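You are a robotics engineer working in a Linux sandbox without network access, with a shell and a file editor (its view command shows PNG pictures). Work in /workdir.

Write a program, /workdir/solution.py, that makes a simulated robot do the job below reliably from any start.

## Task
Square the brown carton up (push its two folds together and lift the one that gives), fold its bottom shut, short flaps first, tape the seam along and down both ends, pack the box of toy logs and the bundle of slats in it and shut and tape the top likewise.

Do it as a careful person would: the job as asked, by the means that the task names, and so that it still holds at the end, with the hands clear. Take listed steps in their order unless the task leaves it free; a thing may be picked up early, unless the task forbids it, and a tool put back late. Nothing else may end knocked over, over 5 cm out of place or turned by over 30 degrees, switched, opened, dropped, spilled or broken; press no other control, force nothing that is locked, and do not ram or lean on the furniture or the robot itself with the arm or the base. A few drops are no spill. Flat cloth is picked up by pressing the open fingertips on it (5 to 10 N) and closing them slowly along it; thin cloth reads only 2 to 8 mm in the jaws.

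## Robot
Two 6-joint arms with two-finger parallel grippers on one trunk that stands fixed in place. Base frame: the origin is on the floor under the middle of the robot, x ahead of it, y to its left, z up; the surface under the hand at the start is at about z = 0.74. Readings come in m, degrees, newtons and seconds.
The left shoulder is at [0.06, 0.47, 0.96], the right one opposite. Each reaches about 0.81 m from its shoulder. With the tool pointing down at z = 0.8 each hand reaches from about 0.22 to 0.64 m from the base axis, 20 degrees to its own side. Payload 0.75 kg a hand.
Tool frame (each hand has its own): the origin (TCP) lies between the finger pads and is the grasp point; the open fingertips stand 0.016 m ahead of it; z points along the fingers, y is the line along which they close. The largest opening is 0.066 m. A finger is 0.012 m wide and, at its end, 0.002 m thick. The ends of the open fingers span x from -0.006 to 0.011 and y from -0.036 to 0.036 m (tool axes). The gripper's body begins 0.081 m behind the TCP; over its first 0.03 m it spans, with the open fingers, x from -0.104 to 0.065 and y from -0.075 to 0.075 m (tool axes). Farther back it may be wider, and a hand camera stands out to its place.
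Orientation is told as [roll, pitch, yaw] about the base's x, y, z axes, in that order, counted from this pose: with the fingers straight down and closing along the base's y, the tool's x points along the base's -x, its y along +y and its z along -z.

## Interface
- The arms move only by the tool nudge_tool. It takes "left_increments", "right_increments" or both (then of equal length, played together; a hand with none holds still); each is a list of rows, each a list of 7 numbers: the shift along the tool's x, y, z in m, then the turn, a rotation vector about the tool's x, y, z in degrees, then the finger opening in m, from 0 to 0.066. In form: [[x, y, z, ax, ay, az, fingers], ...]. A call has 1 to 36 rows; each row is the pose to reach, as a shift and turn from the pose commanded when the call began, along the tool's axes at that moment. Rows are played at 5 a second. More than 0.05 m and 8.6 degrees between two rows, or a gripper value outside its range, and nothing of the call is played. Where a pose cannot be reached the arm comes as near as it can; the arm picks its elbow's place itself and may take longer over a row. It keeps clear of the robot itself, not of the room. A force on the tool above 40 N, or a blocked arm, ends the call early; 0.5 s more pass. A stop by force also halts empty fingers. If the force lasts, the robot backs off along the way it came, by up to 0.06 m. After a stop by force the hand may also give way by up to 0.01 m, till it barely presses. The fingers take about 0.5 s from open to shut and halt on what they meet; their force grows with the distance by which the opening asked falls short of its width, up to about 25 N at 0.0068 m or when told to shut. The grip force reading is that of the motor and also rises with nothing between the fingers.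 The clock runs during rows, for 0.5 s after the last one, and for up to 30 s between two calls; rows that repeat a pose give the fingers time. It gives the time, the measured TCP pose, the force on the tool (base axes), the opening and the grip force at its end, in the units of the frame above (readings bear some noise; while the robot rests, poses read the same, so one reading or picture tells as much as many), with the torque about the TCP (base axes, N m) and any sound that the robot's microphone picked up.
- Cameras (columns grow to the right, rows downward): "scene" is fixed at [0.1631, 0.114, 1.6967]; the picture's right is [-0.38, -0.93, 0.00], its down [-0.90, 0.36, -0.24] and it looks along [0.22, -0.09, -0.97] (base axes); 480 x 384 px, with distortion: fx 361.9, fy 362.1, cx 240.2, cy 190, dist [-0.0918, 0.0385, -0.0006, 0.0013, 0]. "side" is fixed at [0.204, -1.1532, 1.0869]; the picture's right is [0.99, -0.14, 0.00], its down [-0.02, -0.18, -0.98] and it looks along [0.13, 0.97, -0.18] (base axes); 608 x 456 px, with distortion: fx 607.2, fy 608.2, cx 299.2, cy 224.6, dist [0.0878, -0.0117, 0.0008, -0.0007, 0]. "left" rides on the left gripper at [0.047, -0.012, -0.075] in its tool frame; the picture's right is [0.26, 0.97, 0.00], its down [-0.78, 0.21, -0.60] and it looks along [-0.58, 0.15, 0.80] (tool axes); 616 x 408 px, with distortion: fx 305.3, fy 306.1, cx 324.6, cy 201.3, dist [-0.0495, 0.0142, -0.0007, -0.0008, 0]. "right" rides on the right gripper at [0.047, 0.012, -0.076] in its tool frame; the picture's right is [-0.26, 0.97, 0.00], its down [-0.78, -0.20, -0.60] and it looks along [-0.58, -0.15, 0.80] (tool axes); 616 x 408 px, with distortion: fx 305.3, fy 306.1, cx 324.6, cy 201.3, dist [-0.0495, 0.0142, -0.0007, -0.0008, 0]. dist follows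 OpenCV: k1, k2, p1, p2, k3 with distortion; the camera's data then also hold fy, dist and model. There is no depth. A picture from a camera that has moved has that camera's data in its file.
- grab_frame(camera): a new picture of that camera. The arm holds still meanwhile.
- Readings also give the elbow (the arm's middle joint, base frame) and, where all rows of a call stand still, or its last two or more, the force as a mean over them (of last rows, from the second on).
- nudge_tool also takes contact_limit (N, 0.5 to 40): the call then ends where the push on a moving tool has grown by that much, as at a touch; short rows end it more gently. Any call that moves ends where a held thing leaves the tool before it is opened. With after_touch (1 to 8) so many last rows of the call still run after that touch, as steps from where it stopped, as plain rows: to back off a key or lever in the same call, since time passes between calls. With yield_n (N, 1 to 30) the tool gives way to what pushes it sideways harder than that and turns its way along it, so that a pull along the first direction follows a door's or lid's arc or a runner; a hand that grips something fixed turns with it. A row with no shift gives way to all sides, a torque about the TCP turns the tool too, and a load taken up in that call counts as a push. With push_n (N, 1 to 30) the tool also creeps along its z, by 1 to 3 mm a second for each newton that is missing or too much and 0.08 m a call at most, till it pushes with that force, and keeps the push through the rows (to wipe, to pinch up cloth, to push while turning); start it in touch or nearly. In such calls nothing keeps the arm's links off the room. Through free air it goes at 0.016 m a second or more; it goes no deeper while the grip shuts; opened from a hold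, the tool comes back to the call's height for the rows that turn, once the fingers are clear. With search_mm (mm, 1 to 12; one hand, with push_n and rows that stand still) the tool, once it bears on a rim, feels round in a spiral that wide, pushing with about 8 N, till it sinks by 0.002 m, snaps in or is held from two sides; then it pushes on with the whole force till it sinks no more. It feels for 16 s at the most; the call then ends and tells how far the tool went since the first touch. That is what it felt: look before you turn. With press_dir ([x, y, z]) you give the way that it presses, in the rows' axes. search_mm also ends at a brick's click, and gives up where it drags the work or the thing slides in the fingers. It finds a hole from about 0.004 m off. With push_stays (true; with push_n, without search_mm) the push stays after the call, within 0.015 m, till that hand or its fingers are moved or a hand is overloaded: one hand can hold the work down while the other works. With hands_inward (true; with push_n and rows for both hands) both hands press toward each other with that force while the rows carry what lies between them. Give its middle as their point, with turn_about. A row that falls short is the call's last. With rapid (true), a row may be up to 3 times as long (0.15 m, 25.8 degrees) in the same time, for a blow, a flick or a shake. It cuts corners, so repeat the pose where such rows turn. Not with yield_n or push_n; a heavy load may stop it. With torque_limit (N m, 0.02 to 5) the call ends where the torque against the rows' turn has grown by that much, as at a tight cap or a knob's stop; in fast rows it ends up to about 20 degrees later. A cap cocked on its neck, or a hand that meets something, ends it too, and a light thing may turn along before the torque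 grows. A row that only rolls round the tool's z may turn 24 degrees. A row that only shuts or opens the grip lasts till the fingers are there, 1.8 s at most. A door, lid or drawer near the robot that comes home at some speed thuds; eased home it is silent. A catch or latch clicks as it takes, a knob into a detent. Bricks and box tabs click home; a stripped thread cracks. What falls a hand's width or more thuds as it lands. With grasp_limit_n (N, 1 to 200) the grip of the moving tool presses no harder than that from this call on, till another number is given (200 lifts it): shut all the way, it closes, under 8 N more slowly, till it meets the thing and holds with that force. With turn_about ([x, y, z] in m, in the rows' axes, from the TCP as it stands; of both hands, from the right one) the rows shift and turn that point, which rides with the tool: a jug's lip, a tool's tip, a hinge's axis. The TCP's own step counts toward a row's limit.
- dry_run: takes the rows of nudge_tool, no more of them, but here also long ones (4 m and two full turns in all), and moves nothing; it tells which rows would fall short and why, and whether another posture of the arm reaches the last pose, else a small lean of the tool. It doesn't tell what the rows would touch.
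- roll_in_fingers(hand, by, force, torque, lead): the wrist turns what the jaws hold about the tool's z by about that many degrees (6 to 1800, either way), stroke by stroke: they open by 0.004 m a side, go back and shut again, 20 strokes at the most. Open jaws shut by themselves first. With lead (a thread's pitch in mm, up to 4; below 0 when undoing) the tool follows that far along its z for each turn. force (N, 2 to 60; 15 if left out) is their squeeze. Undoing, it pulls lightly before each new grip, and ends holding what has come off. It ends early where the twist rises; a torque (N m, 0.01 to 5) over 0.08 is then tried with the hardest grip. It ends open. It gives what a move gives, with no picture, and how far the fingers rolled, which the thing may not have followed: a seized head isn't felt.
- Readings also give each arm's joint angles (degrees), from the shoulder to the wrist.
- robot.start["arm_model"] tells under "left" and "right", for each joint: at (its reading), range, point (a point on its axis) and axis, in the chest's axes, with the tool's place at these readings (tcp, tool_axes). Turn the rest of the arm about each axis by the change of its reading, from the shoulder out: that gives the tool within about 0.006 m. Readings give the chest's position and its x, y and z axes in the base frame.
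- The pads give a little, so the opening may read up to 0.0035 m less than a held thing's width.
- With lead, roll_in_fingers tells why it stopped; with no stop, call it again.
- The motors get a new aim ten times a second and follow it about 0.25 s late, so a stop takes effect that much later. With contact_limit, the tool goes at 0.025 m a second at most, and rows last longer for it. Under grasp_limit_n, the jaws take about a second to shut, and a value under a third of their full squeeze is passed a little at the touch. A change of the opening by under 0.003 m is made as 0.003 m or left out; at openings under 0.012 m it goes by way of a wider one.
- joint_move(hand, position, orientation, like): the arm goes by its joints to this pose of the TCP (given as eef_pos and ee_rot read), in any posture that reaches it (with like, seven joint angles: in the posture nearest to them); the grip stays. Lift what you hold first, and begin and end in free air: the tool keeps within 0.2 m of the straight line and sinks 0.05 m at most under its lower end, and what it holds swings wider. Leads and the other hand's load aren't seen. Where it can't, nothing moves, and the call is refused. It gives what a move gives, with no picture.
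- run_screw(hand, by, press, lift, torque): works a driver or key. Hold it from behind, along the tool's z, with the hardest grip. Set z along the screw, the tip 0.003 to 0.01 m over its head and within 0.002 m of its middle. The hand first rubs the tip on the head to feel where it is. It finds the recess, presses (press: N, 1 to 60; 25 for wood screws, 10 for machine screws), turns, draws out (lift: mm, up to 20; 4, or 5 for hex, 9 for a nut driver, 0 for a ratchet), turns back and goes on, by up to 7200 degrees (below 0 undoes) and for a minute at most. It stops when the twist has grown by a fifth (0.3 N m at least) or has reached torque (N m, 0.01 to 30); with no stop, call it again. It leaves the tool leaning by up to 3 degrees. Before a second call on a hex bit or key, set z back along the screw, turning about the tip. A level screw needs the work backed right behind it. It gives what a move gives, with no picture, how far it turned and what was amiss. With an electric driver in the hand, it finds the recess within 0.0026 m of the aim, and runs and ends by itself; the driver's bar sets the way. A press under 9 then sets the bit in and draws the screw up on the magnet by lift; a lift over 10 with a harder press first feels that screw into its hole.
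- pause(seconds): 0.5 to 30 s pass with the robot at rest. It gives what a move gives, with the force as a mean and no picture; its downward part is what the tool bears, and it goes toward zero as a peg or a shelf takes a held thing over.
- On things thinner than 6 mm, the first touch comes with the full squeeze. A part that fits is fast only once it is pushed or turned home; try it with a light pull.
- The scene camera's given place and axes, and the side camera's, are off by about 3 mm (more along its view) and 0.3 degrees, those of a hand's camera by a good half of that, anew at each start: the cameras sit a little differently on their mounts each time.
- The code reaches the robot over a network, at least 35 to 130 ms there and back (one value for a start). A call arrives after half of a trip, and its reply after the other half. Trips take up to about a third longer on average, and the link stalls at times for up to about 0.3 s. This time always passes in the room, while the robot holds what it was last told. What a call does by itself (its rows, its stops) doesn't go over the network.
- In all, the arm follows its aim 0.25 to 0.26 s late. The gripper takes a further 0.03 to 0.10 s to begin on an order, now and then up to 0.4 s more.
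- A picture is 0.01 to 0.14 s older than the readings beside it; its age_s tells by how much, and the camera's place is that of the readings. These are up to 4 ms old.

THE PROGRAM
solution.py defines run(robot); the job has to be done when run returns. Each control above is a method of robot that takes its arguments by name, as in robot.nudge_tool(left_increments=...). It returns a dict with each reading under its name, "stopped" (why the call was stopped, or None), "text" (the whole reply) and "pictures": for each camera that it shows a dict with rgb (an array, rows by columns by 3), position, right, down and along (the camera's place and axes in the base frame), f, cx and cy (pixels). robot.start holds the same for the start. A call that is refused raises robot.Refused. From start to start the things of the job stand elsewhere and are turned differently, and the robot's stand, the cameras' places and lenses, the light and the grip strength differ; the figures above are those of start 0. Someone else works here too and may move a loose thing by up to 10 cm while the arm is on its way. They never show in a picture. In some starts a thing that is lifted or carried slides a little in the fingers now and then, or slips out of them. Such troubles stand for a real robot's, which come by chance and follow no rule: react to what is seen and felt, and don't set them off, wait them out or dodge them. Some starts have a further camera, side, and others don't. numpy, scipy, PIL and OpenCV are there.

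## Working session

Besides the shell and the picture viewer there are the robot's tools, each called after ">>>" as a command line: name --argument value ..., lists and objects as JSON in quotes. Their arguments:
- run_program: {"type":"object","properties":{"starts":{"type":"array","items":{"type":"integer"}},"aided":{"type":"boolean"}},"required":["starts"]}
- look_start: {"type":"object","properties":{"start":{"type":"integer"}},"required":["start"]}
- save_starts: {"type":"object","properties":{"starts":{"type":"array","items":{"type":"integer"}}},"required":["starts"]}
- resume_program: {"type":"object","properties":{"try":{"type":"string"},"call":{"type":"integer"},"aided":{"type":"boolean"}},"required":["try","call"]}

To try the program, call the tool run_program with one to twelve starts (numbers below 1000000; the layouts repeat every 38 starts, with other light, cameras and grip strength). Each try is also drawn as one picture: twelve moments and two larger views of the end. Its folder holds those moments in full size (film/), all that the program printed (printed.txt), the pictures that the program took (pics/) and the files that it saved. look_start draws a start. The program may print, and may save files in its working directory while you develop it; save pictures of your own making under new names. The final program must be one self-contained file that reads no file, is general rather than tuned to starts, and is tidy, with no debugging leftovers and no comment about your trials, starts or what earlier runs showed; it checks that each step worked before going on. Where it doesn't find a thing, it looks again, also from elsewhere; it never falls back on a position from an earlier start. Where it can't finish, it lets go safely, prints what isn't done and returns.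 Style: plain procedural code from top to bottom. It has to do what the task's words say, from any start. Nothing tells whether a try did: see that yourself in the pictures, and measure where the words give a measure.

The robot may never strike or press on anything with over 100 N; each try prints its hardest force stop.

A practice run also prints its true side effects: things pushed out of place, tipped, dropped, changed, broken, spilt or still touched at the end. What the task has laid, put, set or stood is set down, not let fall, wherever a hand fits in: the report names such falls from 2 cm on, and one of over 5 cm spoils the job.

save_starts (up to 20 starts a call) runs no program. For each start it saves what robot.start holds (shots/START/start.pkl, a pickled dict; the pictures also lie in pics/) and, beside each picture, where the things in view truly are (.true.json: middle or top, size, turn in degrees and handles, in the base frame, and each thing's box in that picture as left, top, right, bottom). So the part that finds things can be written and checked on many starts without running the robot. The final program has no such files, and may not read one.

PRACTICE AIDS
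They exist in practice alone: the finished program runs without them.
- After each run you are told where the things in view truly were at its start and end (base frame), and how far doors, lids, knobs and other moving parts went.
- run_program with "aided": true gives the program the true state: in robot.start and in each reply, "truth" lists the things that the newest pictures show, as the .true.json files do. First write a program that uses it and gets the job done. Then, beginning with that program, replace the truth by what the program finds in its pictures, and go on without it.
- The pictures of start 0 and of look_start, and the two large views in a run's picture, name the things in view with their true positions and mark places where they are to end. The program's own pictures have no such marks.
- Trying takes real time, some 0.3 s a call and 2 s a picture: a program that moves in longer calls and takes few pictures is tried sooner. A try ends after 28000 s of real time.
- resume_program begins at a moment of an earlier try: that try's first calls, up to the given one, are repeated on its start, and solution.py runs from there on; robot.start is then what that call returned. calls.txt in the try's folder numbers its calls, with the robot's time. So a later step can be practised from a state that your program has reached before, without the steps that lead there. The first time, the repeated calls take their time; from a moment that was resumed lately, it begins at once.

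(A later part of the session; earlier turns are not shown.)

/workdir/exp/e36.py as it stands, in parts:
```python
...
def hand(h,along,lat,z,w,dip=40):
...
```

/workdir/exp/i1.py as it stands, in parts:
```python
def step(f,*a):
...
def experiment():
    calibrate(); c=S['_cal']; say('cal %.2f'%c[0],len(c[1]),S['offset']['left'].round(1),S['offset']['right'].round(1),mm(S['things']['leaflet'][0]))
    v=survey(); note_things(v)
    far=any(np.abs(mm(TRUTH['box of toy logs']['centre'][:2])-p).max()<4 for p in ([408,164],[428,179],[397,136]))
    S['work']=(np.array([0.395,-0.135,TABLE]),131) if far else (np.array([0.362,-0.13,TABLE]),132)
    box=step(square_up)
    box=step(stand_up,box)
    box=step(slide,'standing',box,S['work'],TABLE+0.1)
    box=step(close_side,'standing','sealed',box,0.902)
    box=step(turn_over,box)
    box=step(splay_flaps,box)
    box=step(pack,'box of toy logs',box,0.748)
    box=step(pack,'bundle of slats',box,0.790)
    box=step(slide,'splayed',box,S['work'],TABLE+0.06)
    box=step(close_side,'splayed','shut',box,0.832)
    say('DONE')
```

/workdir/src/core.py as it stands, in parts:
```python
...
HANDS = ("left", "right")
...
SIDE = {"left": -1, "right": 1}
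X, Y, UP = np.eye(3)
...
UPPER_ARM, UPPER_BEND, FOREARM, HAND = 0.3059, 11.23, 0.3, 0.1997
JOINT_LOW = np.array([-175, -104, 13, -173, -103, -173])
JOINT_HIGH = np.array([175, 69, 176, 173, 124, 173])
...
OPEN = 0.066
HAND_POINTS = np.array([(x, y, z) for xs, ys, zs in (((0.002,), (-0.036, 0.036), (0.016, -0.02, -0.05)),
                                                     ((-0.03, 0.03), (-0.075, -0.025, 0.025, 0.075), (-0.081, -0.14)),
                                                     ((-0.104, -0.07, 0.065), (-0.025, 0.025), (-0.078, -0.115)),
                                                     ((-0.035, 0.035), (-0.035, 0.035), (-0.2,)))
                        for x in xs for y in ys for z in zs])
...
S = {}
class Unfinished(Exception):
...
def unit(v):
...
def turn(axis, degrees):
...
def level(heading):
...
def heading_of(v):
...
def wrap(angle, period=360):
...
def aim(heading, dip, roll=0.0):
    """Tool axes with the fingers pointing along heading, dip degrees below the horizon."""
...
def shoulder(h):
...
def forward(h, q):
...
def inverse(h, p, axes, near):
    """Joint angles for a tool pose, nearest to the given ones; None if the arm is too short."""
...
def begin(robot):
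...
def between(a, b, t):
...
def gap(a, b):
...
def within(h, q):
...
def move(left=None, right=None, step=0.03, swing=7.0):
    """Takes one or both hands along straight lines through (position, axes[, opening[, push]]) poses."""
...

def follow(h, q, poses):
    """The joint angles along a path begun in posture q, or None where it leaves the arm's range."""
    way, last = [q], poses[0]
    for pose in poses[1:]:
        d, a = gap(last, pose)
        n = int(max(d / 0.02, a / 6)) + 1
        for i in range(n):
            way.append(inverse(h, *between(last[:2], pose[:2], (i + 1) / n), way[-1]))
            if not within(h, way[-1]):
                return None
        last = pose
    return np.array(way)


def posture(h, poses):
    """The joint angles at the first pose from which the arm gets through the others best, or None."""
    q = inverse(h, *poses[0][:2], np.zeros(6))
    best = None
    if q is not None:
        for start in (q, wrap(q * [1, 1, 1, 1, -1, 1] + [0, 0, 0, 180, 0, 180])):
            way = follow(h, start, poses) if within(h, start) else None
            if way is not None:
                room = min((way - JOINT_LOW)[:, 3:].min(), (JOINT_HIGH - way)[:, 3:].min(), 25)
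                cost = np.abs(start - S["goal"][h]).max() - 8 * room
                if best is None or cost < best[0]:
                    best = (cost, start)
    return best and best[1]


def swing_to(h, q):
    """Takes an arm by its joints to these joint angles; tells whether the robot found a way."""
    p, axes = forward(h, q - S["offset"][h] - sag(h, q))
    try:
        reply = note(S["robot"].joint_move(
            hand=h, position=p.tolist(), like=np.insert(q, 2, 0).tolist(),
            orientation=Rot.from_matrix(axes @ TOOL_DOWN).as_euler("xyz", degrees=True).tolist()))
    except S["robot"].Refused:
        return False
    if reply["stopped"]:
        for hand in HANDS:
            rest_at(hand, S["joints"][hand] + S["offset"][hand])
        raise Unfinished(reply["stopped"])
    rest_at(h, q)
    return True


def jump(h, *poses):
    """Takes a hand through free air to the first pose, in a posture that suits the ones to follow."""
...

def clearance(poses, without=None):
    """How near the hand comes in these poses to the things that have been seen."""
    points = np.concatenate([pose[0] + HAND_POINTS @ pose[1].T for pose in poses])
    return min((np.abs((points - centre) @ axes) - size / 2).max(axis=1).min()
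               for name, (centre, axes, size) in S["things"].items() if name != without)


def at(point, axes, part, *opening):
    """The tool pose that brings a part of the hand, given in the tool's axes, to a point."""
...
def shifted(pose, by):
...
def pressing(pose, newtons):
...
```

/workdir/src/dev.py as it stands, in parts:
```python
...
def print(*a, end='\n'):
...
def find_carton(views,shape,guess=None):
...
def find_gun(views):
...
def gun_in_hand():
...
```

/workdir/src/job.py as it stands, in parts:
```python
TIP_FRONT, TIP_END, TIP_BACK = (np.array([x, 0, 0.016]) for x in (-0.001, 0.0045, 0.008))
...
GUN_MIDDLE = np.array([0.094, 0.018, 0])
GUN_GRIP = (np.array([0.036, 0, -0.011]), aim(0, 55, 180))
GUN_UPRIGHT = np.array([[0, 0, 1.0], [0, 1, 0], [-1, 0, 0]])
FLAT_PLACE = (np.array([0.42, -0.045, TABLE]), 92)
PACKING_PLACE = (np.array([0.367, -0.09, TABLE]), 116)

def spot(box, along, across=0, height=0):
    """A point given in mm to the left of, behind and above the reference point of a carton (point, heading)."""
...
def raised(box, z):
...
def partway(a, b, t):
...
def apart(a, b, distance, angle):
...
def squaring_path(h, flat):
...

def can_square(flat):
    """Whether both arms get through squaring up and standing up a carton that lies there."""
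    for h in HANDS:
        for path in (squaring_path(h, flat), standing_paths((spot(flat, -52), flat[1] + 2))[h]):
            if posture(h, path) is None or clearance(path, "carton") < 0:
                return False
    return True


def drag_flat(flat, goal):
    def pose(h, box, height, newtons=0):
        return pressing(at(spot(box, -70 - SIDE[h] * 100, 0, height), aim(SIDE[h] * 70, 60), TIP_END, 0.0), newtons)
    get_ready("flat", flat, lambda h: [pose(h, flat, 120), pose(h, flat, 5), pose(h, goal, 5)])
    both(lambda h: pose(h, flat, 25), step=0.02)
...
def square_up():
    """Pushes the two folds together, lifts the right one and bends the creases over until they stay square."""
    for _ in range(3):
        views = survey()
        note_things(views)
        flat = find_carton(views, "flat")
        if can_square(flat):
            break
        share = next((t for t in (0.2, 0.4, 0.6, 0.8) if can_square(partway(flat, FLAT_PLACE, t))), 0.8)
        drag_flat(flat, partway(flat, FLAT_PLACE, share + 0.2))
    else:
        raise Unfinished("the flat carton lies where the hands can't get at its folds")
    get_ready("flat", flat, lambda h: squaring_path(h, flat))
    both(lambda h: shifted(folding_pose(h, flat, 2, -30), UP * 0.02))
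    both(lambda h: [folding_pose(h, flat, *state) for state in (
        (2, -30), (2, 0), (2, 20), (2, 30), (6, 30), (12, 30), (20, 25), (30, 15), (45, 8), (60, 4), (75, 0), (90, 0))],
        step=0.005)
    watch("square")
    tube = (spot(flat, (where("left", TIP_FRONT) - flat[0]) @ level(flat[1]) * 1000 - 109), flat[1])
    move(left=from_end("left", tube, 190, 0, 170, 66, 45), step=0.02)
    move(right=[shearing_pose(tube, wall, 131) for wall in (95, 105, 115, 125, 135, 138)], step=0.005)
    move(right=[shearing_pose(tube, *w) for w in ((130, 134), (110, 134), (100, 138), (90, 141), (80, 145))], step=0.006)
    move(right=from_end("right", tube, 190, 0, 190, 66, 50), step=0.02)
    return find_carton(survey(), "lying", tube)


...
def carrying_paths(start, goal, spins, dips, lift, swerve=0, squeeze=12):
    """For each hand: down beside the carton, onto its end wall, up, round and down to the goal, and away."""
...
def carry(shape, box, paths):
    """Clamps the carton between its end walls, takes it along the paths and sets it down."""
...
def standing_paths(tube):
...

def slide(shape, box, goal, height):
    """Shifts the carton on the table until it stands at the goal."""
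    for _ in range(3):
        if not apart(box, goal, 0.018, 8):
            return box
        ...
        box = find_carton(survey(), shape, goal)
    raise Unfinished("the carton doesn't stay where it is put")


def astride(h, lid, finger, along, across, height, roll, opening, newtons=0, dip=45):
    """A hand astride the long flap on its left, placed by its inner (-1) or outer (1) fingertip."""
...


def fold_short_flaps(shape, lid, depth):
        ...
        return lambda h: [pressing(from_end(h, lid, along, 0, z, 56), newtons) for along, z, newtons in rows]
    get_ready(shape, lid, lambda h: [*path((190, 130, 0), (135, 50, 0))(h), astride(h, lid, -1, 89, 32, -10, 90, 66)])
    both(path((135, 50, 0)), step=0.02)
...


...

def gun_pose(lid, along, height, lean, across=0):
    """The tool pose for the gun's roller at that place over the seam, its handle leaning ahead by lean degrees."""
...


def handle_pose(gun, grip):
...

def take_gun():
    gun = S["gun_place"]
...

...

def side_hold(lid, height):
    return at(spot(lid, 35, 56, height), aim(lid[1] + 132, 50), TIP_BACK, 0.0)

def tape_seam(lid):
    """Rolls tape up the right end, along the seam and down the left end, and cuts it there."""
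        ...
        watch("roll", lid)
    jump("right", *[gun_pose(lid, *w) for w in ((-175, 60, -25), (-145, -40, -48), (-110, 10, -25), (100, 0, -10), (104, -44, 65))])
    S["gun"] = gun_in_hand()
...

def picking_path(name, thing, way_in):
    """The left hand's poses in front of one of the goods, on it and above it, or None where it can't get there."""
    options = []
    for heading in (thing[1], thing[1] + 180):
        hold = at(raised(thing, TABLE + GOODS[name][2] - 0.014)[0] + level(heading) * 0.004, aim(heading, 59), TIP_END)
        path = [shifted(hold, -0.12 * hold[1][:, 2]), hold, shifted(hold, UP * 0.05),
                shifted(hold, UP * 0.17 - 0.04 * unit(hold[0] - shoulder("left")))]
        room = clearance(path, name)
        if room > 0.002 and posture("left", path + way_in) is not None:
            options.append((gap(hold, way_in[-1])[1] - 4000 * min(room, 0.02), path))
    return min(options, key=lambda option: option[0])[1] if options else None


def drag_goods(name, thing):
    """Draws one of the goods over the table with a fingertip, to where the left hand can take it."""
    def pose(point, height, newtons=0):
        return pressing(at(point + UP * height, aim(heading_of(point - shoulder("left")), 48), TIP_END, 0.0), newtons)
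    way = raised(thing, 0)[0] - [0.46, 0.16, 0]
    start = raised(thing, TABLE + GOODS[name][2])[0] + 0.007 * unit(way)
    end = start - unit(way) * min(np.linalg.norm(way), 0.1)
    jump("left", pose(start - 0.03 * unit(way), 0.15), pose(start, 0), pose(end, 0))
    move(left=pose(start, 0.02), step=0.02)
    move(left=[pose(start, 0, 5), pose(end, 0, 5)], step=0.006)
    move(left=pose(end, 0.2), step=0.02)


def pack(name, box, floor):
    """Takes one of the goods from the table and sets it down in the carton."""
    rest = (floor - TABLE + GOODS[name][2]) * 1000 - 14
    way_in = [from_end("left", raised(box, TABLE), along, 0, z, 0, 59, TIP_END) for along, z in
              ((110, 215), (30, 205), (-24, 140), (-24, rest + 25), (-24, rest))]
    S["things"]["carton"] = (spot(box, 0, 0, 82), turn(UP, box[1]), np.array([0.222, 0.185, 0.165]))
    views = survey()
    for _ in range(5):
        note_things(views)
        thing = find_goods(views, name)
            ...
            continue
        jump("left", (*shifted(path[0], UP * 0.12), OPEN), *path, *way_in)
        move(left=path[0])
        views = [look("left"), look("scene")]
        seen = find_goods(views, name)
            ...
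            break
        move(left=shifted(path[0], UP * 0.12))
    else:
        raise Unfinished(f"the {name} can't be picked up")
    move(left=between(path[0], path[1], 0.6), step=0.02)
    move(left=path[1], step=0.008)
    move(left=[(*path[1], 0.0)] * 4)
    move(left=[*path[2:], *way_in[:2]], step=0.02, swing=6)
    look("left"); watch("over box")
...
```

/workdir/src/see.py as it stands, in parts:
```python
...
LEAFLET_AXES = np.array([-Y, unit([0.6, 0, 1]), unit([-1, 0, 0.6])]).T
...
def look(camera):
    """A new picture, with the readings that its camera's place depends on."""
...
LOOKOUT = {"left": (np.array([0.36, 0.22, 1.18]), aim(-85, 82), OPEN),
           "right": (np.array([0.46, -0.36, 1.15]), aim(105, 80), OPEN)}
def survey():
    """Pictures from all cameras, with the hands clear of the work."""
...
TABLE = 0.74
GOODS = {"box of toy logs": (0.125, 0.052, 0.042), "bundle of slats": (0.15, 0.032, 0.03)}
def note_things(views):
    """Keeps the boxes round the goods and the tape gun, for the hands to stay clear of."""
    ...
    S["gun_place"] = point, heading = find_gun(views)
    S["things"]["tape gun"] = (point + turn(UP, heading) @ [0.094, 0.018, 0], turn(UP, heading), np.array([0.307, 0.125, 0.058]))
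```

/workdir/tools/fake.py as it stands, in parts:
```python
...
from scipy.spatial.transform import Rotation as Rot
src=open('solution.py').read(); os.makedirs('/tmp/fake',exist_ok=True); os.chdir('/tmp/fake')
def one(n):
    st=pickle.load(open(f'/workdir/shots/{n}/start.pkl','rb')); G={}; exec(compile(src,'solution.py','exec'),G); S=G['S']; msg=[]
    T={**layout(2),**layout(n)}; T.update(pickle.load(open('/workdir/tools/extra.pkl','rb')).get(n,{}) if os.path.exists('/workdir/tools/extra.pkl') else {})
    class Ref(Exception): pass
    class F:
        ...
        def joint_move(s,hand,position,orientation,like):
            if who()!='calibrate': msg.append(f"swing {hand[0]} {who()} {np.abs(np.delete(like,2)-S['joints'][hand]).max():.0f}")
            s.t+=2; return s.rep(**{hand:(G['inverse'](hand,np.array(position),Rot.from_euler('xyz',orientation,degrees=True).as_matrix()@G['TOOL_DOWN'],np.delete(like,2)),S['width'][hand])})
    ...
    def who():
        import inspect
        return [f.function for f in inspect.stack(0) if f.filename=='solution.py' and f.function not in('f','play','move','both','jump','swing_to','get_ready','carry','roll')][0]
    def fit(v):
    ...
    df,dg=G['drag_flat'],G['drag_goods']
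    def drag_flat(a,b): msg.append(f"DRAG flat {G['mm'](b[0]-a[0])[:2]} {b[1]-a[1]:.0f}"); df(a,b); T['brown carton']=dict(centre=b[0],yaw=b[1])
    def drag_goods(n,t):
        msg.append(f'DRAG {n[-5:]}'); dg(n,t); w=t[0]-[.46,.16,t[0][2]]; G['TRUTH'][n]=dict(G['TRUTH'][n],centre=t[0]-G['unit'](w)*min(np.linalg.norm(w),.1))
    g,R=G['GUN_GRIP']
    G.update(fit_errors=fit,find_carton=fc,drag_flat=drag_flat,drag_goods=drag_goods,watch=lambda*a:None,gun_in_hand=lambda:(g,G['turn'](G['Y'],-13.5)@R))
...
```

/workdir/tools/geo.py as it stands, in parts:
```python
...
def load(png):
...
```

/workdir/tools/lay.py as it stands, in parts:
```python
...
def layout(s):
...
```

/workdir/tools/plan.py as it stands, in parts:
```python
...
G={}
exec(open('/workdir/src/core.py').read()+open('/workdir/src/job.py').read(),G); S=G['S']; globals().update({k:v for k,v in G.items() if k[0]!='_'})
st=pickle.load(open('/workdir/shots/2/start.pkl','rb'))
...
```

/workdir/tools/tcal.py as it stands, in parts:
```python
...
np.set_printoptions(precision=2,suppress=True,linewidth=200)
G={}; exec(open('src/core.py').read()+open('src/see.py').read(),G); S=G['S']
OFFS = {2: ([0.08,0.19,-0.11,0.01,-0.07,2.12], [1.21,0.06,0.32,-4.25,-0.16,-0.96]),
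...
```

```bash
cd /workdir; python3 - <<'E'
s=open('src/core.py').read()
a=s.index('def follow('); b=s.index('def swing_to(')
s=s[:a]+'''def follow(h, q, poses):
    """The joint angles along a path begun in posture q, or None where a joint leaves its range or has to race."""
    way, last = [q], poses[0]
    for pose in poses[1:]:
        d, a = gap(last, pose)
        n = int(max(d / 0.02, a / 6)) + 1
        for i in range(n):
            way.append(inverse(h, *between(last[:2], pose[:2], (i + 1) / n), way[-1]))
            if not within(h, way[-1]) or np.abs(way[-1] - way[-2]).max() > 45:
                return None
        last = pose
    return np.array(way)


def posture(h, poses, spare=0.5):
    """The joint angles at the first pose from which the arm gets through the others best, or None."""
    q = inverse(h, *poses[0][:2], np.zeros(6))
    options = []
    for start in [] if q is None else (q, wrap(q * [1, 1, 1, 1, -1, 1] + [0, 0, 0, 180, 0, 180])):
        way = follow(h, start, poses) if within(h, start) else None
        if way is not None:
            room = np.minimum(way - S["offset"][h] - JOINT_LOW, JOINT_HIGH - way + S["offset"][h])
            if room.min() > spare:
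                options.append((np.abs(start - S["goal"][h]).max() - 8 * min(room[:, 3:].min(), 25), start))
    return min(options, key=lambda option: option[0])[1] if options else None


def glide(h, q):
    """Turns all joints evenly to these angles."""
    steps = int(np.abs(q - S["goal"][h]).max() / 6) + 2
    move(**{h: [forward(h, angles) for angles in np.linspace(S["goal"][h], q, steps)[1:]]}, step=0.04, swing=8)


'''+s[b:]
s=s.replace('''def clearance(poses, without=None):
    """How near the hand comes in these poses to the things that have been seen."""
    points = np.concatenate([pose[0] + HAND_POINTS @ pose[1].T for pose in poses])
    return''','''def hand_points(poses):
    return np.concatenate([pose[0] + HAND_POINTS @ pose[1].T for pose in poses])


def clearance(points, without=None):
    """How near the points come to the things that have been seen."""
    return''')
open('src/core.py','w').write(s)

s=open('src/see.py').read()
s=s.replace('''    S["things"]["tape gun"] = (point + turn(UP, heading) @ [0.094, 0.018, 0], turn(UP, heading), np.array([0.307, 0.125, 0.058]))
''','''    axes = turn(UP, heading)
    S["things"]["gun handle"] = (point + axes @ [0.094, -0.01, -0.005], axes, np.array([0.307, 0.07, 0.048]))
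    S["things"]["tape roll"] = (point + axes @ [0.128, 0.025, 0], axes, np.array([0.09, 0.106, 0.058]))
''')
open('src/see.py','w').write(s)

s=open('src/job.py').read()
a=s.index('def can_square('); b=s.index('def drag_flat(')
s=s[:a]+'''def can_square(flat, spare):
    """Whether both arms get through squaring up and standing up a carton that lies there."""
    for h in HANDS:
        for path in (squaring_path(h, flat), standing_paths((spot(flat, -52), flat[1] + 2))[h]):
            if clearance(hand_points(path)) < 0.002 * spare or posture(h, path, 1 + spare) is None:
                return False
    return True


def dragging_pose(h, flat, height, newtons=0):
    return pressing(at(spot(flat, -70 - SIDE[h] * 100, 0, height), aim(SIDE[h] * 70, 60), TIP_END, 0.0), newtons)


def better_place(flat):
    """The nearest free place where the flat carton can be worked on."""
    shifts = (0, -0.02, 0.02, -0.04, 0.04, -0.07, 0.07, -0.11, 0.11)
    options = [(np.hypot(dx, dy) + 0.001 * abs(by), (spot(flat, -70) + [dx, dy, 0] + 0.07 * level(flat[1] + by), flat[1] + by))
               for dx in shifts for dy in shifts for by in np.array([0, 0.5, 1]) * (92 - flat[1])]
    for _, goal in sorted(options, key=lambda option: option[0]):
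        outline = np.array([spot(goal, along, across, 5) for along in range(-245, 106, 25) for across in range(-115, 116, 23)])
        if goal[0][0] > S["work"][0][0] and clearance(outline) > 0 and can_square(goal, 4):
            return goal
    raise Unfinished("there is no room to square the carton up")


'''+s[b:]
s=s.replace('''    def pose(h, box, height, newtons=0):
        return pressing(at(spot(box, -70 - SIDE[h] * 100, 0, height), aim(SIDE[h] * 70, 60), TIP_END, 0.0), newtons)
    get_ready''','''    pose = dragging_pose
    get_ready''')
s=s.replace('''        if can_square(flat):
            break
        share = next((t for t in (0.2, 0.4, 0.6, 0.8) if can_square(partway(flat, FLAT_PLACE, t))), 0.8)
        drag_flat(flat, partway(flat, FLAT_PLACE, share + 0.2))
''','''        if can_square(flat, 0):
            break
        drag_flat(flat, better_place(flat))
''')
s=s.replace('''FLAT_PLACE = (np.array([0.42, -0.045, TABLE]), 92)
''','''GUN_ALOFT = (0, -8, 85, 0, 70)
''')
s=s.replace("room = clearance(path, name)","room = clearance(hand_points(path), name)")
a=s.index('def take_gun('); b=s.index('def side_hold(')
s=s[:a]+'''def gun_path(gun, grip):
    """Down to the gun's handle; the hand comes in turned, since the wrist can't follow the arm's own plane here."""
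    for twist in (0, -4, 4, -8, 8, -12, 12):
        for lead in (-20, 20):
            hold = handle_pose((gun[0], gun[1] + twist), grip)
            path = [shifted(handle_pose((gun[0], gun[1] + twist + lead), grip), UP * 0.18), shifted(hold, UP * 0.04), hold]
            if posture("right", path, 4) is not None:
                return path
    raise Unfinished("the right hand can't reach the tape gun's place")


def roll_aloft(*poses):
    """Gets to the first pose by way of a posture in which the wrist is free to roll with the gun in hand."""
    q = posture("right", poses)
    if q is None:
        raise Unfinished("the right hand can't take the tape gun along its way")
    if abs(q[5] - S["goal"]["right"][5]) > 90:
        glide("right", np.array([*GUN_ALOFT, S["goal"]["right"][5]]))
        glide("right", np.array([*GUN_ALOFT, q[5]]))
    jump("right", *poses)


def take_gun():
    gun = S["gun_place"]
    for _ in range(4):
        path = gun_path(gun, GUN_GRIP)
        move(right=(None, None, OPEN))
        roll_aloft(*path)
        gun, expected = find_gun([look("right"), look("scene")]), gun
        if apart(gun, expected, 0.02, 10):
            continue
        S["gun_place"], path = gun, gun_path(gun, GUN_GRIP)
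        roll_aloft(*path)
        move(right=path[1:], step=0.014)
        move(right=[(*path[2], 0.0)] * 4)
        if abs(S["width"]["right"] - 0.022) < 0.004:
            S["gun"], S["load"]["right"] = GUN_GRIP, GUN_GRIP[1].T @ (GUN_MIDDLE - GUN_GRIP[0])
            move(right=[path[1], path[0], shifted(path[0], UP * 0.1)], step=0.014)
            return
        move(right=[(*path[2], OPEN)] * 3 + path[1::-1], step=0.014)
    raise Unfinished("the tape gun can't be picked up")


def lay_gun_down():
    path = gun_path(S["gun_place"], S["gun"])
    roll_aloft(shifted(path[0], UP * 0.1), *path)
    S["gun"] = gun_in_hand()
    path = gun_path(S["gun_place"], S["gun"])
    roll_aloft(shifted(path[0], UP * 0.1), *path)
    move(right=path[:2], step=0.016)
    move(right=shifted(path[2], UP * 0.002), step=0.005)
    S["load"]["right"] = None
    move(right=[(*path[2], OPEN)] * 3 + path[1::-1], step=0.016)
    roll_aloft(LOOKOUT["right"])


'''+s[b:]
s=s.replace('''    jump("right", *[gun_pose(lid, *w) for w in (''','''    roll_aloft(*[gun_pose(lid, *w) for w in (''')
open('src/job.py','w').write(s)
s=open('tools/fake.py').read()
s=s.replace("T={**layout(2),**layout(n)}","T={**layout(2),'red tape gun':layout(8)['red tape gun'],**layout(n)}").replace("'carry','roll')","'carry','roll','roll_aloft','glide')")
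s=s.replace("if who()!='calibrate':","if who() not in('calibrate','stand_up','survey','turn_over','slide'):")
open('tools/fake.py','w').write(s)
E
python3 tools/build.py exp/i1.py; (python3 tools/fake.py $(seq 0 18) > /tmp/f1 & sed 's#/tmp/fake#/tmp/fake2#g' tools/fake.py > /tmp/fake2.py; python3 /tmp/fake2.py $(seq 19 37) > /tmp/f2; wait); cat /tmp/f1 /tmp/f2 | cut -c1-200 | grep -v '^$'
```

```text
0; t525; ok; 
1; t524; ok; 
2; t522; ok; 
3; t524; ok; 
4; t25; ['== square_up']; s no room to square the carton up")
Unfinished: there is no room to square the carton up
5; t574; ok; 
6; t542; ok; ; DRAG slats
7; t593; ok; ; DRAG flat [-8  1] 6
8; t541; ok; ; DRAG slats
9; t26; ['== square_up']; s no room to square the carton up")
Unfinished: there is no room to square the carton up
10; t94; ['== close_side']; ere")
Unfinished: the right hand can't reach [ 0.523 -0.283  1.049] and go on from there
11; t25; ['== square_up']; s no room to square the carton up")
Unfinished: there is no room to square the carton up
12; t524; ok; 
13; t526; ok; 
14; t543; ok; ; DRAG flat [ 20 -40] 0
15; t545; ok; ; DRAG flat [ 14 -35] -12
16; t575; ok; 
17; t575; ok; ; fast l square_up 45; fast l square_up 57; fast l square_up 31
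18; t526; ok; 
19; t521; ok; 
20; t97; ['== close_side']; ere")
Unfinished: the right hand can't reach [ 0.523 -0.283  1.049] and go on from there
21; t521; ok; 
22; t579; ok; 
23; t527; ok; 
24; t526; ok; 
25; t525; ok; 
26; t523; ok; 
27; t578; ok; 
28; t366; ['== pack']; on from there")
Unfinished: the left hand can't reach [nan nan nan] and go on from there
; swing r take_gun 156; swing r tape_seam 213; DRAG  logs; DRAG slats; fast l drag_goods 49; fast l drag_goods 42
29; t519; ok; 
30; t520; ok; 
31; t525; ok; 
32; t25; ['== square_up']; s no room to square the carton up")
Unfinished: there is no room to square the carton up
33; t553; ok; ; DRAG  logs; DRAG slats
34; t529; ok; 
35; t338; ['== pack']; m there")
Unfinished: the left hand can't reach [0.499 0.098 0.995] and go on from there
; DRAG slats
36; t528; ok; ; fast l pack 31; fast l pack 30
37; t25; ['== square_up']; s no room to square the carton up")
Unfinished: there is no room to square the carton upsolution.py:33: RuntimeWarning: invalid value encountered in divide
  return np.asarray(v, float) / np.linalg.norm(v)
```

```bash
cd /workdir; cat > tools/env.py <<'E'
import sys,pickle,os,numpy as np
sys.path.insert(0,'/workdir/tools')
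from lay import layout
np.set_printoptions(precision=3,suppress=True,linewidth=200)
G=globals()
exec(''.join(open('/workdir/'+f).read() for f in open('/workdir/src/parts').read().split()))
class R0: start=pickle.load(open('/workdir/shots/2/start.pkl','rb'))
def setup(n):
    begin(R0); T={**layout(2),'red tape gun':layout(8)['red tape gun'],**layout(n)}
    if os.path.exists('/workdir/tools/extra.pkl'): T.update(pickle.load(open('/workdir/tools/extra.pkl','rb')).get(n,{}))
    t=T['carton leaflet']; ax=turn(UP,t['yaw']+90)@LEAFLET_AXES
    S['things']['leaflet']=(np.array(t['centre'])+ax[:,2]*-0.02,ax,np.array([.44,.33,.1]))
    G['find_goods']=lambda v,name:(np.array(T[name]['centre']),T[name]['yaw']); G['find_gun']=lambda v:(np.array(T['red tape gun']['handles'][0]),T['red tape gun']['yaw'])
    note_things(None); S['work']=(np.array([0.362,-0.13,TABLE]),132); S['gun']=(GUN_GRIP[0],turn(Y,-13.5)@GUN_GRIP[1])
    t=T['brown carton']; return T,(np.array([*t['centre'][:2],0.74]),t['yaw']%180)
def near(points):
    d={n:(np.abs((points-c)@a)-s/2).max(1).min() for n,(c,a,s) in S['things'].items()}; k=min(d,key=d.get); return '%s%d'%(k[-5:],d[k]*1000)
def room(h,path):
    q=posture(h,path,-1)
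    if q is None: return 'X'
    w=follow(h,q,path); m=np.minimum(w-JOINT_LOW,JOINT_HIGH-w).min(0); P=[forward(h,x) for x in w]; pts=hand_points(P)
    return 'q%d:%d v%d span%d deck%d'%(m.argmin()+1,m.min(),np.abs(np.diff(w,axis=0)).max(),606-1000*max(np.linalg.norm(p-HAND*R[:,2]-shoulder(h)) for p,R in P),np.maximum(pts[:,0]-0.175,pts[:,2]-0.83).min()*1000)
E
cat > /tmp/c.py <<'E'
import sys; sys.path.insert(0,'tools')
from env import *
for n in (2,4,9,7,15,17,19,21,22,23,20,33):
    T,flat=setup(n); o=f'{n:2d}'
    for h in HANDS:
        for path in (squaring_path(h, flat), standing_paths((spot(flat, -52), flat[1] + 2))[h]): o+=f' | {near(hand_points(path))} {room(h,path)}'
    print(o)
for x,y,a in ((.362,-.13,132),(.395,-.135,131),(.395,-.135,126),(.385,-.135,128),(.385,-.15,131),(.395,-.115,131),(.385,-.12,128),(.38,-.13,132),(.38,-.13,126)):
    o=f'{x} {y} {a}'
    for top in (.904,.834):
        lid=(np.array([x,y,top]),a)
        o+=' | '+room('right',[gun_pose(lid,*w) for w in ((-175, 60, -25), (-145, -40, -48), (-110, 10, -25))])+' ; '+room('right',[gun_pose(lid,*w) for w in ((-110, 10, -25),(100, 0, -10), (116,0,65),(104, -44, 65))])
    print(o)
E
python3 /tmp/c.py
```

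```text
 2 | slats18 q2:23 v11 span115 deck186 |  logs40 q2:31 v9 span160 deck47 |  roll13 q2:30 v7 span87 deck186 |  roll7 q2:26 v5 span136 deck204
 4 |  logs30 q2:0 v7 span14 deck240 |  logs40 q2:12 v9 span47 deck47 |  roll20 q2:38 v9 span128 deck132 |  roll7 q2:29 v5 span145 deck175
 9 | slats18 q2:19 v13 span89 deck196 |  logs48 q2:28 v9 span141 deck47 |  roll-7 q2:26 v5 span66 deck227 |  roll7 q2:15 v4 span64 deck206
 7 | slats20 X |  logs40 q2:13 v9 span52 deck47 | andle34 q2:41 v8 span151 deck141 |  roll19 q2:29 v5 span145 deck182
15 |  logs6 X |  logs40 q2:39 v9 span202 deck47 |  roll37 q2:25 v4 span79 deck153 |  roll8 q2:7 v4 span26 deck206
17 |  logs28 q2:28 v14 span151 deck26 |  logs40 q2:35 v9 span198 deck47 |  roll24 q2:26 v5 span115 deck153 |  roll25 q5:5 v4 span32 deck206
19 |  logs23 q2:18 v20 span82 deck148 |  logs40 q2:27 v9 span131 deck47 |  roll15 q2:28 v5 span103 deck210 |  roll19 q2:12 v4 span51 deck206
21 | slats27 q2:4 v7 span24 deck198 | slats52 q2:14 v9 span53 deck47 | andle30 q3:32 v11 span189 deck46 |  roll11 q2:29 v6 span145 deck87
22 |  logs14 q2:16 v17 span76 deck126 |  logs40 q2:27 v9 span132 deck47 |  roll1 q2:42 v7 span179 deck149 |  roll17 q5:25 v5 span145 deck197
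23 | slats12 q2:25 v11 span132 deck191 | slats39 q2:33 v9 span177 deck47 |  roll24 q2:19 v8 span39 deck214 |  roll7 q2:16 v4 span74 deck206
20 |  logs7 q2:9 v6 span39 deck253 |  logs40 q2:16 v9 span61 deck47 |  roll36 q2:29 v9 span84 deck130 |  roll8 q2:29 v5 span145 deck175
33 |  logs6 q2:2 v6 span18 deck209 |  logs40 q2:12 v9 span47 deck47 | andle34 q3:35 v11 span178 deck61 |  roll25 q2:29 v5 span145 deck103
0.362 -0.13 132 | q2:34 v3 span65 deck268 ; q2:17 v11 span22 deck93 | q2:28 v3 span101 deck249 ; q2:12 v15 span32 deck23
0.395 -0.135 131 | q2:29 v3 span42 deck287 ; q2:18 v11 span23 deck93 | q2:23 v4 span77 deck278 ; q2:13 v15 span34 deck23
0.395 -0.135 126 | q2:35 v3 span67 deck271 ; X | q2:29 v3 span104 deck257 ; q2:1 v18 span4 deck23
0.385 -0.135 128 | q2:35 v3 span66 deck271 ; q2:9 v15 span5 deck93 | q2:29 v3 span102 deck255 ; q2:8 v14 span15 deck23
0.385 -0.15 131 | q2:30 v3 span50 deck279 ; q2:22 v11 span37 deck93 | q2:25 v4 span85 deck268 ; q2:16 v16 span48 deck23
0.395 -0.115 131 | q2:29 v3 span42 deck287 ; q2:8 v15 span4 deck93 | q2:24 v3 span77 deck278 ; q2:7 v14 span14 deck23
0.385 -0.12 128 | q2:35 v3 span66 deck271 ; X | q2:29 v3 span102 deck255 ; X
0.38 -0.13 132 | q2:31 v3 span50 deck277 ; q2:18 v11 span23 deck93 | q2:25 v4 span85 deck267 ; q2:13 v15 span34 deck23
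0.38 -0.13 126 | q2:38 v3 span80 deck262 ; X | q2:32 v3 span117 deck242 ; X
```

```bash
cd /workdir; python3 - <<'E'
s=open('src/job.py').read()
s=s.replace('''    for h in HANDS:
        for path in (squaring_path(h, flat), standing_paths((spot(flat, -52), flat[1] + 2))[h]):
            if clearance(hand_points(path)) < 0.002 * spare or posture(h, path, 1 + spare) is None:
                return False
    return True
''','''    standing = standing_paths((spot(flat, -52), flat[1] + 2))
    return all(clearance(hand_points(squaring_path(h, flat))) > 0.002 * spare
               and reaches(h, squaring_path(h, flat), 1 + spare) and reaches(h, standing[h], 1 + spare) for h in HANDS)
''')
s=s.replace("(190, 130, 0), (135, 50, 0)","(160, 110, 0), (135, 50, 0)")
s=s.replace('''if posture("right", path, 4) is not None:''','''if reaches("right", path, 4):''')
a=s.index('def slide('); b=s.index('def astride(')
s=s[:a]+'''def slide_to_work(shape, box, top):
    """Shifts the carton on the table until the tape gun can be taken all round its seam."""
    goal, height = S["work"], top - 0.05 if top > 0.87 else TABLE + 0.06
    for _ in range(3):
        if not apart(box, goal, 0.018, 8) and reaches("right", taping_path(raised((box[0], box[1] - 2), top)), 4):
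            return box
        carry(shape, box, carrying_paths(raised(box, height), raised(goal, height), (0, 0), (42, 42), height, squeeze=4))
        box = find_carton(survey(), shape, goal)
    raise Unfinished("the carton doesn't stay where it is put")


'''+s[b:]
s=s.replace('''    roll_aloft(*[gun_pose(lid, *w) for w in ((-175, 60, -25), (-145, -40, -48), (-110, 10, -25), (100, 0, -10), (104, -44, 65))])
''','''    roll_aloft(*taping_path(lid))
''')
s=s.replace('''def tape_seam(lid):''','''def taping_path(lid):
    return [gun_pose(lid, *row) for row in
            ((-175, 60, -25), (-145, -40, -48), (-110, 10, -25), (100, 0, -10), (116, 0, 65), (104, -44, 65))]


def tape_seam(lid):''')
s=s.replace('''def gun_pose(lid''','''def gun_pose(lid''')
s=s.replace('''GUN_UPRIGHT =''','''GUN_HANGING = (GUN_GRIP[0], turn(Y, -13.5) @ GUN_GRIP[1])
GUN_UPRIGHT =''')
s=s.replace('''S["gun"], S["load"]["right"] = GUN_GRIP, GUN_GRIP''','''S["gun"], S["load"]["right"] = GUN_HANGING, GUN_GRIP''')
s=s.replace('''    S["load"]["right"] = None
''','''    S["load"]["right"], S["gun"] = None, GUN_HANGING
''')
a=s.index('def picking_path('); b=s.index('def pack(')
s=s[:a]+'''def picking_path(name, thing, way_in):
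    """The left hand's poses above one of the goods, in front of it and on it, or None where it can't get there."""
    options = []
    for heading in (thing[1], thing[1] + 180):
        hold = at(raised(thing, TABLE + GOODS[name][2] - 0.014)[0] + level(heading) * 0.004, aim(heading, 59), TIP_END)
        above = shifted(hold, UP * 0.18 - 0.05 * unit(hold[0] - shoulder("left")))
        path = [above, shifted(hold, -0.11 * hold[1][:, 2]), hold, shifted(hold, UP * 0.05), above]
        room = clearance(hand_points(path), name)
        if room > 0 and reaches("left", path + way_in):
            options.append((gap(hold, way_in[-1])[1] - 4000 * min(room, 0.02), path))
    return min(options, key=lambda option: option[0])[1] if options else None


def drag_goods(name, thing, way_in):
    """Draws one of the goods over the table with a fingertip, to where the left hand can take it."""
    def pose(point, height, newtons=0):
        return pressing(at(point + UP * height, aim(heading_of(point - shoulder("left")), 48), TIP_END, 0.0), newtons)

    def merit(goal):
        outline = np.array([spot(goal, along * GOODS[name][0], 0, -10) for along in range(-500, 501, 100)])
        free = clearance(outline, name) > GOODS[name][1] / 2 + 0.005
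        return 2 * free + (picking_path(name, goal, way_in) is not None) - np.linalg.norm(goal[0] - top[0])
    top = raised(thing, TABLE + GOODS[name][2])
    goals = [(np.array([x, y, top[0][2]]), thing[1]) for x in (0.36, 0.41, 0.46, 0.51) for y in (0.13, 0.17)]
    way = max((goal for goal in goals if apart(goal, top, 0.03, 90)), key=merit)[0] - top[0]
    start = top[0] - 0.007 * unit(way)
    end = start + unit(way) * min(np.linalg.norm(way), 0.12)
    above = pose(start - 0.05 * unit(start - shoulder("left")), 0.16)
    jump("left", above, pose(start, 0), pose(end, 0))
    move(left=pose(start, 0.02), step=0.02)
    move(left=[pose(start, 0, 5), pose(end, 0, 5)], step=0.006)
    move(left=pose(end, 0.2), step=0.02)


'''+s[b:]
s=s.replace('''    S["things"]["carton"] = (spot(box, 0, 0, 82), turn(UP, box[1]), np.array([0.222, 0.185, 0.165]))
''','''    S["things"]["carton"] = (spot(box, 0, 0, 82), turn(UP, box[1]), np.array([0.22, 0.15, 0.164]))
    S["things"]["flaps"] = (spot(box, 0, 0, 145), turn(UP, box[1]), np.array([0.21, 0.185, 0.035]))
''')
s=s.replace("drag_goods(name, thing)\n","drag_goods(name, thing, way_in)\n")
s=s.replace('''        jump("left", (*shifted(path[0], UP * 0.12), OPEN), *path, *way_in)
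        move(left=path[0])
''','''        jump("left", (*path[0], OPEN), *path, *way_in)
        move(left=path[1])
''')
s=s.replace("        move(left=shifted(path[0], UP * 0.12))\n","        move(left=path[0])\n")
s=s.replace('''    move(left=between(path[0], path[1], 0.6), step=0.02)
    move(left=path[1], step=0.008)
    move(left=[(*path[1], 0.0)] * 4)
    move(left=[*path[2:], *way_in[:2]]''','''    move(left=between(path[1], path[2], 0.6), step=0.02)
    move(left=path[2], step=0.008)
    move(left=[(*path[2], 0.0)] * 4)
    move(left=[*path[3:], *way_in[:2]]''')
open('src/job.py','w').write(s)
s=open('src/core.py').read()
s=s.replace('''def glide(h, q):''','''def reaches(h, poses, spare=0.5):
    return posture(h, poses, spare) is not None


def glide(h, q):''')
open('src/core.py','w').write(s)
s=open('exp/i1.py').read()
s=s.replace("(np.array([0.395,-0.135,TABLE]),131) if far else (np.array([0.362,-0.13,TABLE]),132)","(np.array([0.395,-0.145,TABLE]),133) if far else (np.array([0.362,-0.138,TABLE]),134); S['gun']=GUN_HANGING")
s=s.replace("step(slide,'standing',box,S['work'],TABLE+0.1)","step(slide_to_work,'standing',box,0.902)").replace("step(slide,'splayed',box,S['work'],TABLE+0.06)","step(slide_to_work,'splayed',box,0.832)")
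open('exp/i1.py','w').write(s)
s=open('tools/fake.py').read()
a=s.index('    def drag_goods('); b=s.index("    g,R=G['GUN_GRIP']")
s=s[:a]+'''    def drag_goods(n,t,w):
        mv=G['move']; P=[]
        def rec(**k): mv(**k); P.append(S['cmd']['left'][0])
        G['move']=rec; dg(n,t,w); G['move']=mv; d=(P[-2]-P[-3])*[1,1,0]
        msg.append(f"DRAG {n[-5:]} {G['mm'](d[:2])}"); G['TRUTH'][n]=dict(G['TRUTH'][n],centre=t[0]+d)
'''+s[b:]
s=s.replace("'slide'):","'slide_to_work'):").replace("os.makedirs('/tmp/fake',exist_ok=True); os.chdir('/tmp/fake')","D='/tmp/fake'+''.join(sys.argv[1:2]); os.makedirs(D,exist_ok=True); os.chdir(D)")
open('tools/fake.py','w').write(s)
open('tools/fakeall.sh','w').write('''cd /workdir; export OMP_NUM_THREADS=1 OPENBLAS_NUM_THREADS=1; (python3 tools/fake.py $(seq 0 18) > /tmp/f1 & python3 tools/fake.py $(seq 19 37) > /tmp/f2; wait); cat /tmp/f1 /tmp/f2 | cut -c1-200 | grep -v '^$' | grep -v 'ok; $'\n''')
E
python3 tools/build.py exp/i1.py; sh tools/fakeall.sh
```

```text
4; t560; ok; ; DRAG flat [ 0 20] 0; DRAG slats [-119  -11]
6; t330; ['== pack']; or: one.<locals>.drag_goods.<locals>.rec() takes 0 positional arguments but 4 were given
7; t593; ok; ; DRAG flat [-8  1] 6
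8; t544; ok; ; DRAG slats [-41 112]
9; t539; ok; ; DRAG flat [ 0 20] 0
11; t25; ['== square_up']; s no room to square the carton up")
Unfinished: there is no room to square the carton up
14; t546; ok; ; DRAG flat [ 20 -40] 0
15; t547; ok; ; DRAG flat [ 14 -35] -12
17; t575; ok; ; fast l square_up 45; fast l square_up 57; fast l square_up 31
28; t340; ['== pack']; or: one.<locals>.drag_goods.<locals>.rec() takes 0 positional arguments but 4 were given
; swing r take_gun 156; swing r tape_seam 202
32; t550; ok; ; DRAG flat [ 69 -20] 1
33; t302; ['== pack']; or: one.<locals>.drag_goods.<locals>.rec() takes 0 positional arguments but 4 were given
34; t331; ['== pack']; or: one.<locals>.drag_goods.<locals>.rec() takes 0 positional arguments but 4 were given
35; t539; ok; ; DRAG slats [-120    2]
36; t530; ok; ; fast l pack 31; fast l pack 30
37; t25; ['== square_up']; s no room to square the carton up")
Unfinished: there is no room to square the carton up
```

```bash
cd /workdir; sed -i 's/def rec(\*\*k): mv(\*\*k);/def rec(*a,**k): mv(*a,**k);/' tools/fake.py; python3 tools/fake.py 6 28 33 34; cat > /tmp/c.py <<'E'
import sys; sys.path.insert(0,'tools')
from env import *
for n in (2,5,7,8,13,16,19,22,27,28,35):
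    T,flat=setup(n); S['goal']['right']=posture('right',[LOOKOUT['right']]); o=f'{n}'
    for g in (GUN_GRIP,GUN_HANGING):
        p=gun_path(S['gun_place'],g); q=posture('right',p); w=follow('right',q,p); o+=f" | tw{wrap(heading_of(p[2][1]@g[1].T@X)-S['gun_place'][1]):.0f} {w[0].round().astype(int)} {w[-1].round().astype(int)} v{np.abs(np.diff(w,axis=0)).max():.0f}"
    print(o)
E
python3 /tmp/c.py
```

```text
6; t546; ok; ; fast l drag_goods 32; DRAG slats [-110  -45]
28; t559; ok; ; swing r take_gun 156; swing r tape_seam 202; DRAG slats [-34  11]; swing r tape_seam 204
33; t341; ['== pack']; m there")
Unfinished: the left hand can't reach [0.601 0.185 0.959] and go on from there

; DRAG  logs [16 27]
34; t543; ok; ; DRAG slats [-39  -2]
2 | tw0 [  27  -10  134  -42   39 -104] [  21   23  144 -148   23  -12] v20 | tw0 [ 33 -10 141 -71  39 -73] [  25   30  149 -154   47   -1] v12
5 | tw0 [-13 -15 138  41  38 107] [ -7  22 148 155  26   7] v23 | tw0 [-20 -15 145  71  38  74] [-11  30 153 159  52  -2] v13
7 | tw4 [ -8  -5 128  37  33 117] [ -3  25 137 160  17  11] v29 | tw4 [-13  -6 136  74  30  79] [ -5  31 142 167  42   2] v14
8 | tw0 [  16  -14  137  -38   33 -116] [  10   22  147 -166   24   -5] v29 | tw0 [ 21 -15 145 -74  31 -78] [  11   30  152 -169   50    0] v15
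13 | tw0 [  12   -2  125  -36   33 -119] [   7   26  133 -160   15  -12] v30 | tw0 [ 16  -3 133 -74  29 -80] [   8   31  139 -168   39   -3] v15
16 | tw4 [ -9 -13 136  38  33 117] [ -3  22 146 167  23   5] v29 | tw8 [-16 -13 144  73  35  76] [ -7  30 151 163  49   0] v14
19 | tw-4 [  12  -16  139  -39   35 -114] [   6   21  149 -164   26   -4] v27 | tw-4 [ 19 -17 147 -73  33 -77] [   8   30  154 -167   53    1] v15
22 | tw0 [ -8 -11 134  37  32 118] [ -2  23 144 167  22   5] v30 | tw4 [-15 -11 142  74  33  76] [ -6  30 149 164  47   1] v14
27 | tw0 [-13 -15 138  41  39 105] [ -8  21 149 153  26   8] v21 | tw0 [-21 -15 146  70  40  73] [-12  30 154 157  52  -2] v13
28 | tw0 [  -8   -2  125 -146  -31  -56] [  -3   26  133  -13  -15 -172] v38 | tw4 [-13  -3 132  74  30  80] [ -5  31 139 165  39   3] v14
35 | tw-4 [  14  -14  137  -38   34 -115] [   8   22  147 -165   24   -5] v27 | tw-4 [ 20 -15 145 -74  32 -77] [  10   30  152 -167   50    1] v15
```

```bash
cd /workdir; python3 - <<'E'
s=open('src/job.py').read()
s=s.replace('aim(heading_of(point - shoulder("left")), 48)','aim(heading_of(point - shoulder("left")) - 18, 47)')
open('src/job.py','w').write(s)
s=open('src/core.py').read()
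s=s.replace('''                options.append((np.abs(start - S["goal"][h]).max() - 8 * min(room[:, 3:].min(), 25), start))''','''                cost = np.abs(start - S["goal"][h]).max() - 8 * min(room[:, 3:].min(), 25) + 60 * (start[4] < 0)
                options.append((cost, start))''')
open('src/core.py','w').write(s)
E
python3 tools/build.py exp/i1.py; python3 tools/fake.py 4 6 8 28 33 34 35
```

```text
4; t559; ok; ; DRAG flat [ 0 20] 0; DRAG slats [-119  -12]
6; t545; ok; ; DRAG slats [-110  -45]
8; t544; ok; ; DRAG slats [-41 113]
28; t592; ok; ; DRAG slats [-34  11]
33; t555; ok; ; DRAG  logs [16 27]; DRAG slats [-119    9]
34; t542; ok; ; DRAG slats [-39  -2]
35; t538; ok; ; DRAG slats [-119    1]
```

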